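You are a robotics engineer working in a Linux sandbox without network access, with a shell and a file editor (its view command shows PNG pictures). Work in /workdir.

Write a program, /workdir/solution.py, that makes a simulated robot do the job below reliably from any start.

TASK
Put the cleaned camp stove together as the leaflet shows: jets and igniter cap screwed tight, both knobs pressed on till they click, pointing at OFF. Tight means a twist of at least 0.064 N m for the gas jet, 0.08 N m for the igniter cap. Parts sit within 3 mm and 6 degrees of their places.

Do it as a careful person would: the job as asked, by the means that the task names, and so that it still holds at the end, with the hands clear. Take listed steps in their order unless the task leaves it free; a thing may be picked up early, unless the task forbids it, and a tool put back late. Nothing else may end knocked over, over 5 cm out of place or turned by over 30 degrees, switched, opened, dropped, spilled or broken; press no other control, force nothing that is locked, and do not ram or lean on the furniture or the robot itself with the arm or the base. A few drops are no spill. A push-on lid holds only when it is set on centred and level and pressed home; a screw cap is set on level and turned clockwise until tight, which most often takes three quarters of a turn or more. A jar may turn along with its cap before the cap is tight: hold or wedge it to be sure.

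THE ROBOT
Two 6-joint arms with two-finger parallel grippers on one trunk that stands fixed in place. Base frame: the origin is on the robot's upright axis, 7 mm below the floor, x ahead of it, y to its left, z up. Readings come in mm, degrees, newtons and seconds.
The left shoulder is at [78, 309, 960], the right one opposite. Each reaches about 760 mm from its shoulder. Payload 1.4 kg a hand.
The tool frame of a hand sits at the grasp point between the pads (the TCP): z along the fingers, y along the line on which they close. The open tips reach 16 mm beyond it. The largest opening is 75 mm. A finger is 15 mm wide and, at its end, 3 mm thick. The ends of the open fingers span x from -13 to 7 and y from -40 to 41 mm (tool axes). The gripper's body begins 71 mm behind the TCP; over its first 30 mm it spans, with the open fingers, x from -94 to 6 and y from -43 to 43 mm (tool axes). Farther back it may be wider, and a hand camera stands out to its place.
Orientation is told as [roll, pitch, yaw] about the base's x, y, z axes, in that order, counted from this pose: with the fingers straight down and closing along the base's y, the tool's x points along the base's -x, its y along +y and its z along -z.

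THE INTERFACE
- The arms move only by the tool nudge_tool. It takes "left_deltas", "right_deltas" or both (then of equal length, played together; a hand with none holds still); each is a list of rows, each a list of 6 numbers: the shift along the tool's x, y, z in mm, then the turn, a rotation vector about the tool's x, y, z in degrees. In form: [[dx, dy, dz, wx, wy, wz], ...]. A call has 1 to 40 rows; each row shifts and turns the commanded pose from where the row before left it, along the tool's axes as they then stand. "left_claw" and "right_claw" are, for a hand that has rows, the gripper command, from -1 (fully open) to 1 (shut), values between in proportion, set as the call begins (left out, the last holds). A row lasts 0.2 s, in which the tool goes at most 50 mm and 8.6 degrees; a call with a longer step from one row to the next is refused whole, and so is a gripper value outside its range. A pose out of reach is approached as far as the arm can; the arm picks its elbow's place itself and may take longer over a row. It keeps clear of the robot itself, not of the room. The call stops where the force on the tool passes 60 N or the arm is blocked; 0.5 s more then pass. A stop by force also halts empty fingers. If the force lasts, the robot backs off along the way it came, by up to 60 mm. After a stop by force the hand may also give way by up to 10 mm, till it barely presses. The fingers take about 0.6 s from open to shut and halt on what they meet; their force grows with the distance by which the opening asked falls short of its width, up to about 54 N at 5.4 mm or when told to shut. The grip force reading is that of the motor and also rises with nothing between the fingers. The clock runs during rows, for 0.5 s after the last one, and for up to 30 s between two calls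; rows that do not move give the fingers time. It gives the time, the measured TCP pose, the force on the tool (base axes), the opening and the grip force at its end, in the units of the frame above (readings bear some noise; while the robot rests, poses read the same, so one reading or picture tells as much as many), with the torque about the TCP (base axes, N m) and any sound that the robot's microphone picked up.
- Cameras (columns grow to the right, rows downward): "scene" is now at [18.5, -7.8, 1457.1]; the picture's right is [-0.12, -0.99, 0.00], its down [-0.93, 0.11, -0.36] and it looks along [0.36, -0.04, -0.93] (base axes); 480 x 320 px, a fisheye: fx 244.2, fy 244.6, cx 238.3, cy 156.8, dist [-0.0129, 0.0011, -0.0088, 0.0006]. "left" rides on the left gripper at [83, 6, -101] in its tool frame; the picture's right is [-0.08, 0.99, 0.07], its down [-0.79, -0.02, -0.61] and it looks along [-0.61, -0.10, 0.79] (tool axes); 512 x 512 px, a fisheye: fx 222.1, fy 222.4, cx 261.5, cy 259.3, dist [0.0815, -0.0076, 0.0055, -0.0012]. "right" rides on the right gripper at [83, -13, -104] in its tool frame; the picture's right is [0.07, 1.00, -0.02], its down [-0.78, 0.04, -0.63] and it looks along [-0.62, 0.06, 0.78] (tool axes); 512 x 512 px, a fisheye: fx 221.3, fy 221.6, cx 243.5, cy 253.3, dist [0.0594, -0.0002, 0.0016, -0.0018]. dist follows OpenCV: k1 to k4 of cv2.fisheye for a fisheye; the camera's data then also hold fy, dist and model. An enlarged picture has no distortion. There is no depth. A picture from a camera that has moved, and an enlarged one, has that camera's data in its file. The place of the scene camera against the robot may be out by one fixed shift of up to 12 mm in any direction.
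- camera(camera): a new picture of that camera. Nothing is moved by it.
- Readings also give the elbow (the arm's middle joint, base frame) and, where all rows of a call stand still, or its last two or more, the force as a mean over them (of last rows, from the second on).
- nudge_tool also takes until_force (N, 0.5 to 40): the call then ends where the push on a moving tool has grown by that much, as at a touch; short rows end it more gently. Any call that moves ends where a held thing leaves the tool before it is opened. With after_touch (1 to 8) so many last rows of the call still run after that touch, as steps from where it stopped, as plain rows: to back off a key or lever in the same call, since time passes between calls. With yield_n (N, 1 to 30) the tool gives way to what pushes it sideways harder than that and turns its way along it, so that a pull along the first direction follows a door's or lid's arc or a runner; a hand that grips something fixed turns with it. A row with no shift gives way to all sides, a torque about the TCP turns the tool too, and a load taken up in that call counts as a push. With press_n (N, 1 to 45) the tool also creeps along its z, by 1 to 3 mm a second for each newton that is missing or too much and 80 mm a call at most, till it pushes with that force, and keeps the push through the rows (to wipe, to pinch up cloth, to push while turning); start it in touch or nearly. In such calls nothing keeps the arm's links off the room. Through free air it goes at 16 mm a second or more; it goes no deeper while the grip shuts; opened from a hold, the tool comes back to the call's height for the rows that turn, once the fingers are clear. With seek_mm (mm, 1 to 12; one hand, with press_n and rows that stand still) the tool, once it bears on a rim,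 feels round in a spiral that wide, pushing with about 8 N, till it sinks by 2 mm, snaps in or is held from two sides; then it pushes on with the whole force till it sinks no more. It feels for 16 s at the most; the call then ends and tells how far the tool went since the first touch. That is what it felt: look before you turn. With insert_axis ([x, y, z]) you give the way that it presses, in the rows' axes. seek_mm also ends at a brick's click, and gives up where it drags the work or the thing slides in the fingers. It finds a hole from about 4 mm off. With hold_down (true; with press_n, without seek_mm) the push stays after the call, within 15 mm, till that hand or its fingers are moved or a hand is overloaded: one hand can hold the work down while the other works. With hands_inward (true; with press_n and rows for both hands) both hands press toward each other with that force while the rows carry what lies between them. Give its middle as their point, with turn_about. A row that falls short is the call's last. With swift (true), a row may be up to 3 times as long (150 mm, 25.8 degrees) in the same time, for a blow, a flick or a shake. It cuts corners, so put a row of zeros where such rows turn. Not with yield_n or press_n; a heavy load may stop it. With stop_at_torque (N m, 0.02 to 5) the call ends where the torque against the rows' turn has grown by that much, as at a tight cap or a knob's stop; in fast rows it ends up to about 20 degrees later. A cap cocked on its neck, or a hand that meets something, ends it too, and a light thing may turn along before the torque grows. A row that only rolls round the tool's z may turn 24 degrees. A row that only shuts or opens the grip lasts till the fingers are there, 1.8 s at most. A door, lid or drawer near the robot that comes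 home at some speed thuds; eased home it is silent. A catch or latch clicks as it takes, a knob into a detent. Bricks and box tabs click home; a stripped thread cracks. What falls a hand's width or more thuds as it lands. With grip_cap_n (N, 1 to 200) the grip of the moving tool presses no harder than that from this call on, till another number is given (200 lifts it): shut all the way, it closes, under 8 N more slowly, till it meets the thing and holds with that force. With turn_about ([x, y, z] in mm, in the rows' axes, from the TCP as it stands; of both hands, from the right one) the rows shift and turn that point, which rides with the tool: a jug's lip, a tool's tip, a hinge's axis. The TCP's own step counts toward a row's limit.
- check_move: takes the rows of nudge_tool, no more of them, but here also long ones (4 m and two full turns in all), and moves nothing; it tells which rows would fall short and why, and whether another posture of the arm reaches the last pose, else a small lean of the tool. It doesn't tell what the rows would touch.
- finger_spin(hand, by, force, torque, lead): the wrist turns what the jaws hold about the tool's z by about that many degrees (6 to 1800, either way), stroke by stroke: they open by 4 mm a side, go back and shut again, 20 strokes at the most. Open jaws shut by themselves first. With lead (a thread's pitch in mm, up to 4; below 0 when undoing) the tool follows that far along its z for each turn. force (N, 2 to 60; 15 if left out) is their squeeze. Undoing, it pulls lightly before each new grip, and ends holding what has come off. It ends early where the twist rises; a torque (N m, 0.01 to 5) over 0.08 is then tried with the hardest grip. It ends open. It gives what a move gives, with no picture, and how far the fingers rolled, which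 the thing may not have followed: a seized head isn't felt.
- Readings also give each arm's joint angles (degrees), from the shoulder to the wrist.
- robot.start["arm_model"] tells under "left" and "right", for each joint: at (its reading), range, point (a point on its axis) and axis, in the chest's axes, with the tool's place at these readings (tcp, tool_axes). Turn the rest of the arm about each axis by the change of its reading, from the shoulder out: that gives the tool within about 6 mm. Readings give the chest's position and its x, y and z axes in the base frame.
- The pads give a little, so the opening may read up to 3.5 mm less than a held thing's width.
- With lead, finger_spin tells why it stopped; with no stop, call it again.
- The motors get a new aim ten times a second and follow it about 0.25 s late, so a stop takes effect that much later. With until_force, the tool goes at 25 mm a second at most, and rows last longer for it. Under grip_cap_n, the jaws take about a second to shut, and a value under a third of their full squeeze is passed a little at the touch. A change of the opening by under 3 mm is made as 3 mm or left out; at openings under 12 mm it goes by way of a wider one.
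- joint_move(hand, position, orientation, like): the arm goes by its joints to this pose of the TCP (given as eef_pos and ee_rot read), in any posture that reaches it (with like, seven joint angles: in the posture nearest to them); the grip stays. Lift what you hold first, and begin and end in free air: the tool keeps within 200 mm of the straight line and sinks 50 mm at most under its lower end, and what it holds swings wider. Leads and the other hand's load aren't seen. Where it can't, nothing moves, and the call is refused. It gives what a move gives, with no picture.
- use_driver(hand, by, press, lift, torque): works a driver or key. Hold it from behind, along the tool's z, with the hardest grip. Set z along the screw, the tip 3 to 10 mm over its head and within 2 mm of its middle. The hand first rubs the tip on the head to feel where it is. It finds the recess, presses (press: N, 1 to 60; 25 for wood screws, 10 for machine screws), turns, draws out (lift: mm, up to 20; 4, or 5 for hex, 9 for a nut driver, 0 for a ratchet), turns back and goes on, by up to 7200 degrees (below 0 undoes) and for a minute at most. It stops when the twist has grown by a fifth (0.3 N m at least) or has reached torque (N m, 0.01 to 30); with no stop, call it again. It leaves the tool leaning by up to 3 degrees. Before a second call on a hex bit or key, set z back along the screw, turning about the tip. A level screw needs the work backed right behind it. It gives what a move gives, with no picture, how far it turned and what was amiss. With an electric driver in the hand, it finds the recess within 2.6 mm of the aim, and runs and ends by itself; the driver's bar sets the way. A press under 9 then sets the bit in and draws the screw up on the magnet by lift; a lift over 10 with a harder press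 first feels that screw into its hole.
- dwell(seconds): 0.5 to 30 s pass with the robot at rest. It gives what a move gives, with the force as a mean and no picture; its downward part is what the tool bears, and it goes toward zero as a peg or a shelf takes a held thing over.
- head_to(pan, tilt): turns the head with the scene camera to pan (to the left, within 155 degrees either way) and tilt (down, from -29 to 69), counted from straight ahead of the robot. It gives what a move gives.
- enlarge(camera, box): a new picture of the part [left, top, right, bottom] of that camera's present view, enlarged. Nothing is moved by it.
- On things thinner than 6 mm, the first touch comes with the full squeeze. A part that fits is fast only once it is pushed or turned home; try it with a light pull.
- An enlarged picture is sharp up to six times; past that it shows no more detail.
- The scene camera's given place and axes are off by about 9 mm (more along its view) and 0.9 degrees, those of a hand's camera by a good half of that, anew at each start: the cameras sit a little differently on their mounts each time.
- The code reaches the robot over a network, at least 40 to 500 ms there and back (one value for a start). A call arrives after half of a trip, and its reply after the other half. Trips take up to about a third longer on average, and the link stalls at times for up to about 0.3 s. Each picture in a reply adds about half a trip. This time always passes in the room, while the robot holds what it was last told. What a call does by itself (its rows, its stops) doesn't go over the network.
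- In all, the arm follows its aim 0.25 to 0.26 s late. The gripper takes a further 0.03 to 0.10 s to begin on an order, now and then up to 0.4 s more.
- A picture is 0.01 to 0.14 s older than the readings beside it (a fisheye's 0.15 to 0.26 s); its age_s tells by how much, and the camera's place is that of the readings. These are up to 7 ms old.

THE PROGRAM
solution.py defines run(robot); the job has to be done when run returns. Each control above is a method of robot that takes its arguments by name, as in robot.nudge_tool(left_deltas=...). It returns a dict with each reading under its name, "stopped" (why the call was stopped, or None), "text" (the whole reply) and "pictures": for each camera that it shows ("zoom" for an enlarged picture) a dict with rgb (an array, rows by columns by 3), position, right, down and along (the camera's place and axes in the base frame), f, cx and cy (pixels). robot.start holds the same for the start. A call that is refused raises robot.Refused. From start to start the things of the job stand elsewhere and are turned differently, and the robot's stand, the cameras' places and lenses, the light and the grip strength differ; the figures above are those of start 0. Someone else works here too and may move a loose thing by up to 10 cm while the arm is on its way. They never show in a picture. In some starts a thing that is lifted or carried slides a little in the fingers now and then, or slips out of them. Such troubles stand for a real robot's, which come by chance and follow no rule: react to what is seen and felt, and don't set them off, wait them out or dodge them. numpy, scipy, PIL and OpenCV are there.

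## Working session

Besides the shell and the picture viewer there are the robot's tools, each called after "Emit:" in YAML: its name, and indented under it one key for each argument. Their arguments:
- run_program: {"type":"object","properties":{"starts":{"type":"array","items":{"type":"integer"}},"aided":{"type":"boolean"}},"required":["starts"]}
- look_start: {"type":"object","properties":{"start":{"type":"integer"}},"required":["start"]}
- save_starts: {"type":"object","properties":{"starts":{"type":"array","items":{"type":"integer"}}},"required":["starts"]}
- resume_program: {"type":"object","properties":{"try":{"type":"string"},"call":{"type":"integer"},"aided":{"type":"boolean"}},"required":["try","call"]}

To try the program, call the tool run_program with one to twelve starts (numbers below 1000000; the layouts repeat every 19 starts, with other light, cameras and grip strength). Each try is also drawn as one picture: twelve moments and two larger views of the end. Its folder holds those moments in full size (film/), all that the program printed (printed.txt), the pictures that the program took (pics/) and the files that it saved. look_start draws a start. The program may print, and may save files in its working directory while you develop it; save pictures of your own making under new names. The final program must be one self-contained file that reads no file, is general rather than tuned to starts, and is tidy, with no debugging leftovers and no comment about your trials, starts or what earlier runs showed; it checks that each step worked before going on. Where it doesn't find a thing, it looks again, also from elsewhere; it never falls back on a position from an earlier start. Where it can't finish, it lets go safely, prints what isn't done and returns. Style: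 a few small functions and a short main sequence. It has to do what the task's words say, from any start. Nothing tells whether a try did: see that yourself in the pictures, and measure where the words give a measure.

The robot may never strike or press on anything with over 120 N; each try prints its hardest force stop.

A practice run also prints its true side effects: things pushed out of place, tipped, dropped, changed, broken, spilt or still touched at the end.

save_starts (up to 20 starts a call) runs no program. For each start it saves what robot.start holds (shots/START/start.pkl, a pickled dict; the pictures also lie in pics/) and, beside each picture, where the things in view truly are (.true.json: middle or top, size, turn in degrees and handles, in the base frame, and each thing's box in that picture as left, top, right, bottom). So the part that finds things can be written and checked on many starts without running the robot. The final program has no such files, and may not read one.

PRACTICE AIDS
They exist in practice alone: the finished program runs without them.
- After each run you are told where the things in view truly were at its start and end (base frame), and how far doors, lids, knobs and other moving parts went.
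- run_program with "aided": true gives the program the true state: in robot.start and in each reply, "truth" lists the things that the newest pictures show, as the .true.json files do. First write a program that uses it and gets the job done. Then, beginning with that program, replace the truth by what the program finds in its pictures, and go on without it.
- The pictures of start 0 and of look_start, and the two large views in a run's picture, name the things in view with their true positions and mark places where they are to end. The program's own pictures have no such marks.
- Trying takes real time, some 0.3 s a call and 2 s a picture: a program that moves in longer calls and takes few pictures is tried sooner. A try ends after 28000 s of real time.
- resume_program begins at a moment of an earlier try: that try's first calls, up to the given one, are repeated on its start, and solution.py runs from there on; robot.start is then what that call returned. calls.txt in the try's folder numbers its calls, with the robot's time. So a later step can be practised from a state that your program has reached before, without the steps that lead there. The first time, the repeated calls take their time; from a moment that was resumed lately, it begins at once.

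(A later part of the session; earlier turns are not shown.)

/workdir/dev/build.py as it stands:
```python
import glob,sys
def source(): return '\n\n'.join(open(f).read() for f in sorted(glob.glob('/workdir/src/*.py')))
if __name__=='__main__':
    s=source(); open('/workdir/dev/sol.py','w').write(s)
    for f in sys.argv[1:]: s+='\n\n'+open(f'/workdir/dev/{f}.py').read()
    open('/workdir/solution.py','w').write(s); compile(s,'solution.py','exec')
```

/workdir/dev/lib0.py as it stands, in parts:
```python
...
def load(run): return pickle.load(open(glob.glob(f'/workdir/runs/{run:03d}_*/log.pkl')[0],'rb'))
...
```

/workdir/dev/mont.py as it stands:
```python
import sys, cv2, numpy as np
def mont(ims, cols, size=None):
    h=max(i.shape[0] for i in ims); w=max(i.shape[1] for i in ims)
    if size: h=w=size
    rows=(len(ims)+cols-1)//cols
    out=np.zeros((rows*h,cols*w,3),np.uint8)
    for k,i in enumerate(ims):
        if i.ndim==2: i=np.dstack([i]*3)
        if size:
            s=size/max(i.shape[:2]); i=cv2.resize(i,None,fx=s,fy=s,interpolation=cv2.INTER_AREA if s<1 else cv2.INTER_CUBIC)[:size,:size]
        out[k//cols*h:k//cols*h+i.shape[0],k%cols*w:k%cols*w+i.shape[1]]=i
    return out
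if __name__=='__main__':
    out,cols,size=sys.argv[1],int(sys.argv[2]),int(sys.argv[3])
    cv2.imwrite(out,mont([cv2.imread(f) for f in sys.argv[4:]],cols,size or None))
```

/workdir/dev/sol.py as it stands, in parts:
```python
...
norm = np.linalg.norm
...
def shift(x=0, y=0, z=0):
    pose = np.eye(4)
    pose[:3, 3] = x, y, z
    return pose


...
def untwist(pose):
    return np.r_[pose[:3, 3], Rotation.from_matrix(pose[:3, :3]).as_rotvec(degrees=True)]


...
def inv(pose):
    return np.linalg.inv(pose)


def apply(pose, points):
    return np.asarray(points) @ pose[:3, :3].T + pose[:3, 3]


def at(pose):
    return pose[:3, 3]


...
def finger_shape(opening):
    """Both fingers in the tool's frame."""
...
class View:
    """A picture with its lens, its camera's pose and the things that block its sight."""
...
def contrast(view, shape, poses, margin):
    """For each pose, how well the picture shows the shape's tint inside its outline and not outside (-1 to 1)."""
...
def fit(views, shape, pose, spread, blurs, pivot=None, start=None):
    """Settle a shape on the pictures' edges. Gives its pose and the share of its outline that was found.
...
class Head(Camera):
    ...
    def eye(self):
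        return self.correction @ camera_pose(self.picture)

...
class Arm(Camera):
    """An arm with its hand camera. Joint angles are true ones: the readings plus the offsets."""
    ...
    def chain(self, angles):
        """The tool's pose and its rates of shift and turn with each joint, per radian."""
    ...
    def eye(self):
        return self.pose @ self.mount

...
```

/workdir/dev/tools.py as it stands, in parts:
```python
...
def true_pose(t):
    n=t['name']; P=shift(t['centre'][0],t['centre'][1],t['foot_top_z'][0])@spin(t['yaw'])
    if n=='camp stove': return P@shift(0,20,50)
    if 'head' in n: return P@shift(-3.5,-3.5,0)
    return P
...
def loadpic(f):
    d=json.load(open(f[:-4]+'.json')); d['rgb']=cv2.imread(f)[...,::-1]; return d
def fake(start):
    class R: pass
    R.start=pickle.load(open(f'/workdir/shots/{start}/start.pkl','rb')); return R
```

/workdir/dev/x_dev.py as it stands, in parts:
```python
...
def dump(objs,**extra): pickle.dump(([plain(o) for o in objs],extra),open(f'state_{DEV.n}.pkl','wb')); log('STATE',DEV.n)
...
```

View /tmp/m.png

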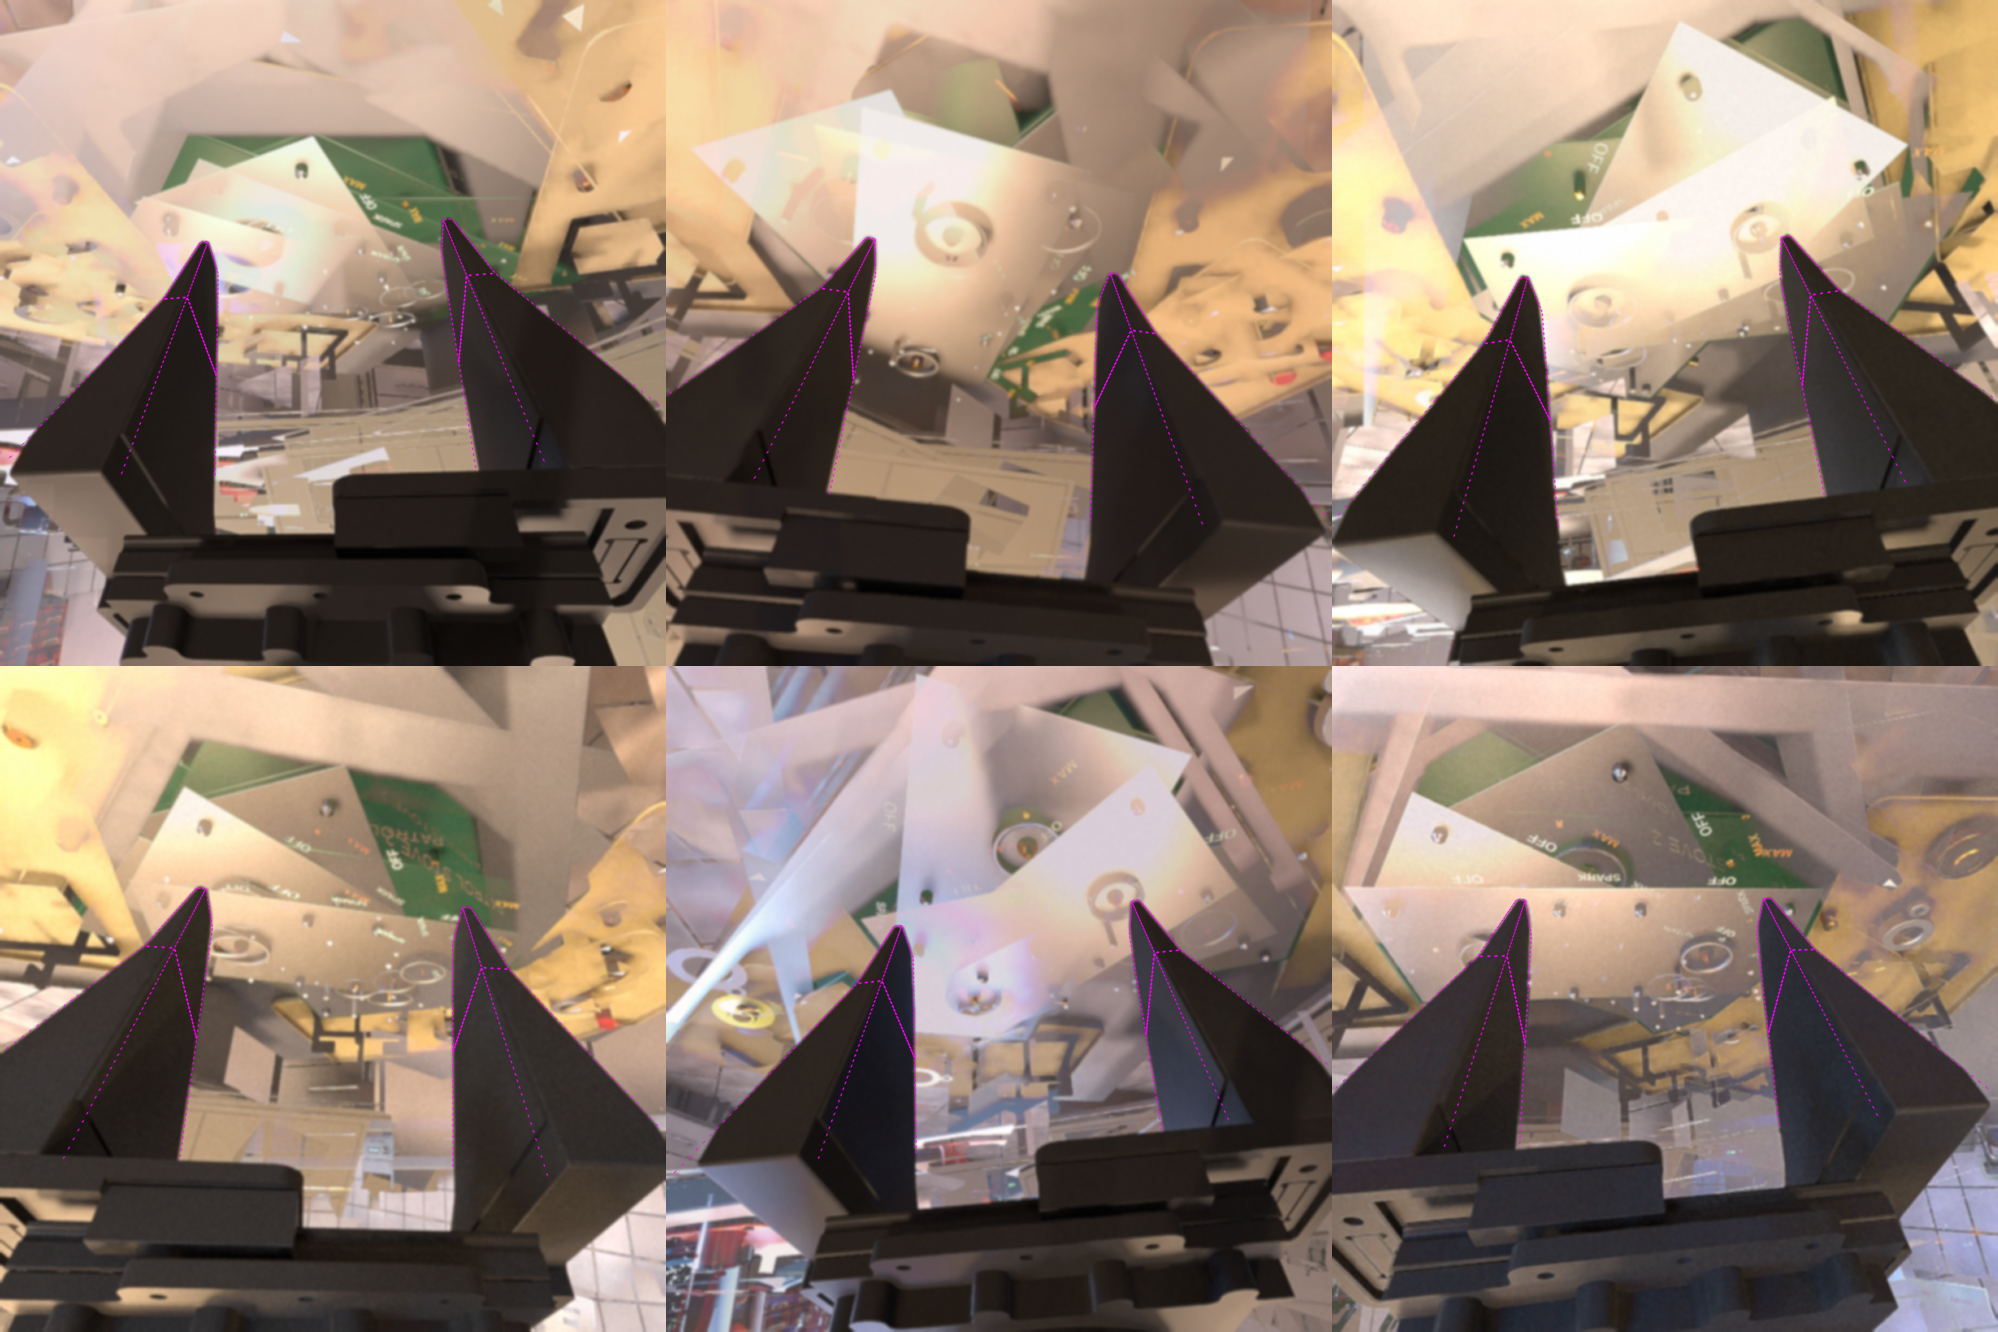

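```bash
cd /workdir/dev && cat > t_fing.py <<'E'
from tools import *
out={}
for s in(2,7,11):
    run=f'../runs/015_start{s}'; R=fake(s); arms=[Arm(R,n) for n in('left','right')]
    for a in arms:
        P=[loadpic(f) for f in sorted(glob.glob(run+f'/pics/*_{a.name}.png'))[1:8]]; p=dict(P[0]); p['rgb']=np.max([q['rgb'] for q in P],axis=0)
        v=View(p,a.told_mount); F=finger_shape(75); t=time.time()
        g=np.arange(-14,14.1,1.5); poses=np.array([shift(*m) for m in product(g,g,g)])
        sc=contrast(v,F,poses,1.5); P0=poses[sc.argmax()]
        P1,s1=fit([v],F,np.eye(4),(4,4,4,.3,.3,.3),(2,1,.5,.2),at(a.told_mount),P0)
        V=[View(q,a.told_mount) for q in P]
        sc=sum(contrast(v,F,poses,1.5) for v in V); P0=poses[sc.argmax()]
        P2,s2=fit(V,F,np.eye(4),(4,4,4,.1,.1,.1),(2,1,.5,.2),at(a.told_mount),P0)
        tip=np.array([0,0,12.])
        print(s,a.name,round(sc.max(),2),at(P0),round(s1,2),untwist(P1),round(s2,2),untwist(P2),round(time.time()-t,1))
        out[s,a.name]=inv(P2)@a.told_mount
pickle.dump(out,open('/tmp/mounts.pkl','wb'))
E
python3 t_fing.py; cat t_cal2.py; cat t_cal.py
```

```text
2 left 5.53 [-3.5  1.  -2. ] 0.47 [-3.85  0.79 -0.59  0.    0.01 -0.1 ] 0.47 [-3.87  0.81 -0.56  0.02  0.01 -0.06] 0.5
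2 right 5.33 [-5. -2. -5.] 0.42 [-4.73 -1.95 -4.76  0.09 -0.12  0.08] 0.4 [-4.73 -1.94 -4.6   0.08 -0.04  0.07] 0.7
7 left 5.43 [-2.  -0.5 -3.5] 0.46 [-0.68 -0.39 -4.93  0.44  0.29 -0.1 ] 0.46 [-0.64 -0.41 -4.91  0.37  0.27 -0.19] 0.7
7 right 5.31 [ 4. -5. -5.] 0.46 [ 4.4  -4.93 -6.2  -0.15  0.03  0.19] 0.44 [ 4.38 -4.89 -6.27 -0.15  0.06  0.19] 0.5
11 left 5.44 [-5.  1.  1.] 0.48 [-4.56  1.2   0.62  0.2  -0.16  0.02] 0.47 [-4.54  1.2   0.57  0.13 -0.12 -0.03] 0.7
11 right 4.7 [-2. -5.  1.] 0.46 [-0.94 -5.17 -1.08  0.2   0.1   0.11] 0.46 [-0.88 -5.24 -1.42  0.13  0.05  0.01] 0.5
from tools import *
import copy
for st,n in((2,'right'),(11,'left'),(7,'left'),(7,'right'),(11,'right')):
    R=fake(st); D=pickle.load(open(f'../runs/015_start{st}/cal.pkl','rb'))
    a=Arm(R,n); sg=[d for d in D if d['arm']==n and d['sc']>.53 and d['i']<20]; M=a.told_mount
    names=[f'link{j}.{k}' for j in range(6) for k in range(6)]+[f'gain{j}' for j in range(6)]+[f'sag{j}' for j in range(6)]+[f'lag{j}' for j in range(6)]+['scale']
    def f(x):
        y=x[16:]; b=copy.copy(a); b.pivots=a.pivots.copy(); b.axes=a.axes.copy(); Rz=spin(a.heading(at(a.rest))); o=[]
        for j in range(6):
            E=about(a.pivots[j],Rz@twist(y[6*j:6*j+6])@inv(Rz)); b.pivots[j:]=apply(E,b.pivots[j:]); b.axes[j:]=b.axes[j:]@E[:3,:3].T; b.rest=E@b.rest
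        for d in sg:
            q=d['read']+x[:6]; q=q+y[36:42]*.01*(q-a.zero)+y[42:48]*a.chain(q)[1][2]/500+y[48:54]*.1*(d['sent']-d['read']); s=d['seen'].copy(); s[:3,3]*=1+.01*y[54]
            o.append(untwist(inv(b.forward(q)@M@twist(x[6:12]))@d['T']@shift(*x[12:15])@spin(x[15])@inv(s))/np.repeat((.8,.15),3))
        return np.r_[np.ravel(o),x/np.r_[[3]*6,[4]*3,[.5]*3,.5,.5,.5,.3,([15]*3+[3]*3)*6,[5]*19]]
    x=np.r_[least_squares(lambda z:f(np.r_[z,np.zeros(55)]),np.zeros(16),max_nfev=5).x,np.zeros(55)]; r=f(x); J=np.stack([(f(x+e*.01)-r)/.01 for e in np.eye(71)],1)
    sel=list(range(16)); print(st,n,round(r@r/2))
    def sol(s): z=np.linalg.lstsq(J[:,s],-r,rcond=None)[0]; e=r+J[:,s]@z; return e@e/2,z,e
    for it in range(4):
        c=sorted((sol(sel+[k])[0],k) for k in range(16,71) if k not in sel)
        print('   ',[(names[k-16],round(v),round(float(sol(sel+[k])[1][-1]),1)) for v,k in c[:4]]); sel.append(c[0][1])
    print('   ',np.std(sol(sel)[2][:120].reshape(-1,6)*np.repeat((.8,.15),3),0))
from tools import *
run='../runs/014_start2'; R=fake(2); arms=[Arm(R,n) for n in('left','right')]
d,ex=pickle.load(open(run+'/state_44.pkl','rb')); S=ex['S']; sg=[]
for a,x in zip(arms,d):
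    vars(a).update(x)
    for f in sorted(glob.glob(f'{run}/pics/*_{a.name}.png'))[1:8]:
        v=a.view(loadpic(f)); P,sc=hunt([v],STOVE,S,(14,14,14,3,3,3),(8,5,3,2,1,.5),at(v.pose),5); sg.append((a,a.read,inv(v.pose)@P))
        print(f[-14:],a.read,round(sc,2),untwist(about(-at(v.pose),S@inv(P))))
pickle.dump([(a.name,r,s) for a,r,s in sg],open('/tmp/sg.pkl','wb'))
T=shift(641,-65,743)@spin(-162)@shift(0,20,50)
for a in arms:
  for mt,mr in((.01,.4),(5,.4),(5,3)):
    def f(x): return np.r_[np.ravel([untwist(inv(a.forward(r+x[:6])@a.told_mount@twist(x[6:12]))@T@shift(*x[12:15])@spin(x[15])@inv(s))/np.repeat((.8,.15),3) for b,r,s in sg if b is a]),x/np.r_[[3]*6,[mt]*3,[mr]*3,1,1,1,.4]]
    r=least_squares(f,np.zeros(16)); print(a.name,r.x,np.std(r.fun[:42].reshape(7,6)*np.repeat((.8,.15),3),axis=0))
```

```bash
cd /workdir/dev && cat > t_k.py <<'E'
from tools import *
for st in(2,7,11):
  R=fake(st); D=pickle.load(open(f'../runs/015_start{st}/cal.pkl','rb'))
  for n in('left','right'):
    a=Arm(R,n); X=[];Y=[];G=[]
    for d in D:
        if d['arm']!=n: continue
        J=a.chain(d['read'])[1]; r=d['r']; tau=J.T@np.r_[np.array(r[n+'_force'])/1000,r[n+'_moment']]
        X.append(np.radians(d['read']-d['sent'])); Y.append(tau); G.append(J[2])
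    X=np.array(X);Y=np.array(Y);G=np.array(G); o=[]
    for j in range(6):
        A=np.c_[X[:,j],np.ones(len(X))]; c=np.linalg.lstsq(A,Y[:,j],rcond=None)[0]; o.append(f'{c[0]:6.1f}({np.corrcoef(X[:,j],Y[:,j])[0,1]:.2f})')
    print(st,n,*o,np.degrees(X.mean(0)),np.degrees(X.std(0)),Y.std(0))
E
python3 t_k.py; ls ../runs/00[3-8]* | grep -v png | head -70
```

```text
2 left   14.7(0.11)  -17.8(-0.38)   34.5(0.50)  -39.2(-0.45)   -2.4(-0.08)    4.4(0.24) [ 0.23  0.09 -0.67  0.35  0.32  0.35] [0.12 0.64 0.68 0.45 0.15 0.17] [0.27 0.52 0.82 0.68 0.08 0.05]
2 right   35.3(0.19)    5.0(0.13)    0.3(0.00)  -10.4(-0.11)    4.4(0.14)    2.8(0.10) [ 0.18 -0.09  0.22 -0.16  0.34  0.36] [0.08 0.7  0.5  0.38 0.16 0.12] [0.26 0.48 0.75 0.6  0.09 0.06]
7 left  -29.8(-0.22)   -6.3(-0.18)   60.1(0.59)  -57.2(-0.40)    5.4(0.17)    0.5(0.02) [ 0.26 -0.1   0.09 -0.02  0.26  0.21] [0.08 0.58 0.42 0.23 0.13 0.12] [0.2  0.36 0.74 0.57 0.08 0.05]
7 right   10.1(0.05)   -6.7(-0.23)   52.6(0.63)  -41.2(-0.35)   11.3(0.30)    0.8(0.05) [ 0.21 -0.27  0.67 -0.46  0.26  0.36] [0.07 0.74 0.47 0.29 0.13 0.14] [0.25 0.37 0.69 0.6  0.09 0.05]
11 left    9.1(0.09)  -23.9(-0.71)   78.3(0.79)  -79.8(-0.63)    1.9(0.07)    2.8(0.22) [ 0.2  -0.13  0.39 -0.18  0.35  0.21] [0.13 0.65 0.52 0.32 0.2  0.18] [0.22 0.38 0.9  0.71 0.09 0.04]
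11 right  -28.5(-0.38)  -12.3(-0.33)   53.5(0.57)  -59.2(-0.54)   -0.7(-0.03)   -4.9(-0.25) [ 0.2  -0.06  0.1  -0.05  0.33  0.26] [0.15 0.6  0.5  0.33 0.18 0.16] [0.19 0.39 0.81 0.64 0.08 0.06]
../runs/003_start0:
calls.txt
film
pics
printed.txt
solution.py

../runs/004_start19:
calls.txt
film
pics
printed.txt
solution.py

../runs/005_start19:
calls.txt
film
pics
printed.txt
solution.py

../runs/006_start11:
calls.txt
film
log.pkl
pics
printed.txt
solution.py

../runs/007_start5:
calls.txt
film
log.pkl
pics
printed.txt
solution.py

../runs/008_start30:
calls.txt
film
log.pkl
pics
printed.txt
solution.py
```

```bash
cd /workdir/dev && ls ../shots/0 ../shots/0/pics; cat > t_lay.py <<'E'
from tools import *
for s in range(19):
    T=[]
    for f in glob.glob(f'../shots/{s}/pics/*.true.json'):
        j=json.load(open(f)); j=j if isinstance(j,list) else j['things']
        for t in j:
            if not any(t['name']==u['name'] and t['centre']==u['centre'] for u in T): T.append(t)
    if s==0: print(T[0],T[3],[t['name'] for t in T])
    S=true_pose([t for t in T if t['name']=='camp stove'][0]); L,R=np.array([60,300]),np.array([60,-300])
    def spans(dx):
        p=lambda x,y:apply(S,(x,y,0))[:2]-(dx,0); d=lambda a,q:norm(q-a)
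        kn=min(max(d(L,p(x,-106)),d(R,p(-x,-106))) for x in(82,-82))
        return np.array([d(L,p(-82,0)),d(R,p(82,0)),d(L,p(0,-106)),kn])
    need=[next(dx for dx in range(0,300,5) if spans(dx).max()<lim) for lim in(640,620,600)]
    tr=[t for t in T if 'tray' in t['name']]
    front=apply(S,[(x,y,0) for x in(-165,165) for y in(-135,72)])[:,0].min()
    print(s,np.round(untwist(S)[[0,1,5]]),np.round(spans(0)),need,'front',round(front),[(t['centre'][:2],t['yaw']) for t in tr],[t['name'] for t in T if not any(k in t['name'] for k in('tray','stove','burner','ring','knob','support','igniter','jet'))])
E
python3 t_lay.py
```

```text
../shots/0:
pics
start.pkl

../shots/0/pics:
000_left.json
000_left.png
000_left.true.json
000_right.json
000_right.png
000_right.true.json
000_scene.json
000_scene.png
000_scene.true.json
{'name': 'camp stove', 'centre': [572.0, -49.0, 795.0], 'size': [330.0, 233.0, 76.0], 'yaw': 13.0, 'tilt': 0, 'foot_top_z': [757.0, 833.0], 'box': [187, 38, 280, 126]} {'name': 'small burner cap', 'centre': [457.0, 306.0, 770.0], 'size': [47.0, 47.0, 16.0], 'yaw': 98.0, 'tilt': 0, 'foot_top_z': [762.0, 777.0], 'box': [122, 113, 137, 127]} ['camp stove', 'small burner head', 'small flame ring', 'small burner cap', 'pan support', 'large burner head', 'large flame ring', 'large burner cap', 'pan support', 'gas jet', 'gas knob', 'gas knob', 'igniter cap', 'beige parts tray', 'beige parts tray']
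0 [568. -30.  13.] [551. 655. 685. 639.] [60, 90, 120] front 391 [([560.0, -370.0], -92.0), ([594.0, 232.0], -85.0)] []
1 [ 508. -132.  -97.] [577. 446. 542. 489.] [0, 0, 0] front 354 [([483.0, -444.0], -97.0), ([550.0, 171.0], -97.0)] []
2 [ 647.  -84. -162.] [756. 544. 623. 683.] [140, 160, 185] front 449 [] []
3 [601. -15. -93.] [593. 574. 534. 495.] [0, 0, 0] front 458 [([560.0, -324.0], -93.0)] []
4 [538. 112.   1.] [439. 696. 562. 633.] [75, 100, 125] front 371 [([530.0, -247.0], -86.0), ([512.0, 362.0], -87.0)] []
5 [530. -78. -92.] [558. 488. 522. 469.] [0, 0, 0] front 389 [([528.0, -385.0], -92.0), ([535.0, 232.0], -92.0)] []
6 [ 576. -118.  -96.] [623. 517. 578. 531.] [0, 5, 30] front 424 [([536.0, -425.0], -96.0), ([597.0, 192.0], -96.0)] []
7 [566. 124. -85.] [508. 617. 441. 526.] [0, 0, 25] front 417 [([523.0, 428.0], -85.0), ([581.0, -190.0], -88.0)] []
8 [567.   3. -85.] [544. 560. 505. 460.] [0, 0, 0] front 418 [([527.0, 314.0], -84.0)] []
9 [537.  35. 179.] [619. 519. 504. 594.] [0, 0, 25] front 370 [([529.0, -238.0], -101.0), ([540.0, 362.0], -91.0)] []
10 [624. -39.   1.] [590. 697. 720. 666.] [110, 135, 165] front 457 [([574.0, 255.0], -92.0)] []
11 [533.  20. -85.] [506. 536. 468. 439.] [0, 0, 0] front 384 [([551.0, 334.0], -84.0), ([568.0, -287.0], -84.0)] []
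12 [573. 102. -84.] [518. 612. 458. 519.] [0, 0, 15] front 421 [([523.0, 411.0], -84.0), ([586.0, -205.0], -84.0)] []
13 [534.  84. -88.] [490. 564. 429. 476.] [0, 0, 0] front 393 [([550.0, 393.0], -89.0), ([594.0, -226.0], -89.0)] []
14 [538. -88. -89.] [566. 497. 539. 482.] [0, 0, 0] front 400 [([546.0, 222.0], -90.0), ([545.0, -398.0], -90.0)] []
15 [ 614.  -96. -177.] [747. 513. 620. 692.] [130, 160, 185] front 442 [] []
16 [572.  36. -86.] [538. 577. 488. 480.] [0, 0, 0] front 426 [([540.0, 345.0], -86.0), ([584.0, -273.0], -86.0)] []
17 [599.  28. -93.] [576. 589. 509. 497.] [0, 0, 0] front 456 [([560.0, -276.0], -93.0), ([604.0, 338.0], -95.0)] []
18 [575. -56. -88.] [581. 543. 545. 492.] [0, 0, 0] front 434 [([574.0, -367.0], -88.0), ([553.0, 252.0], -88.0)] []
```

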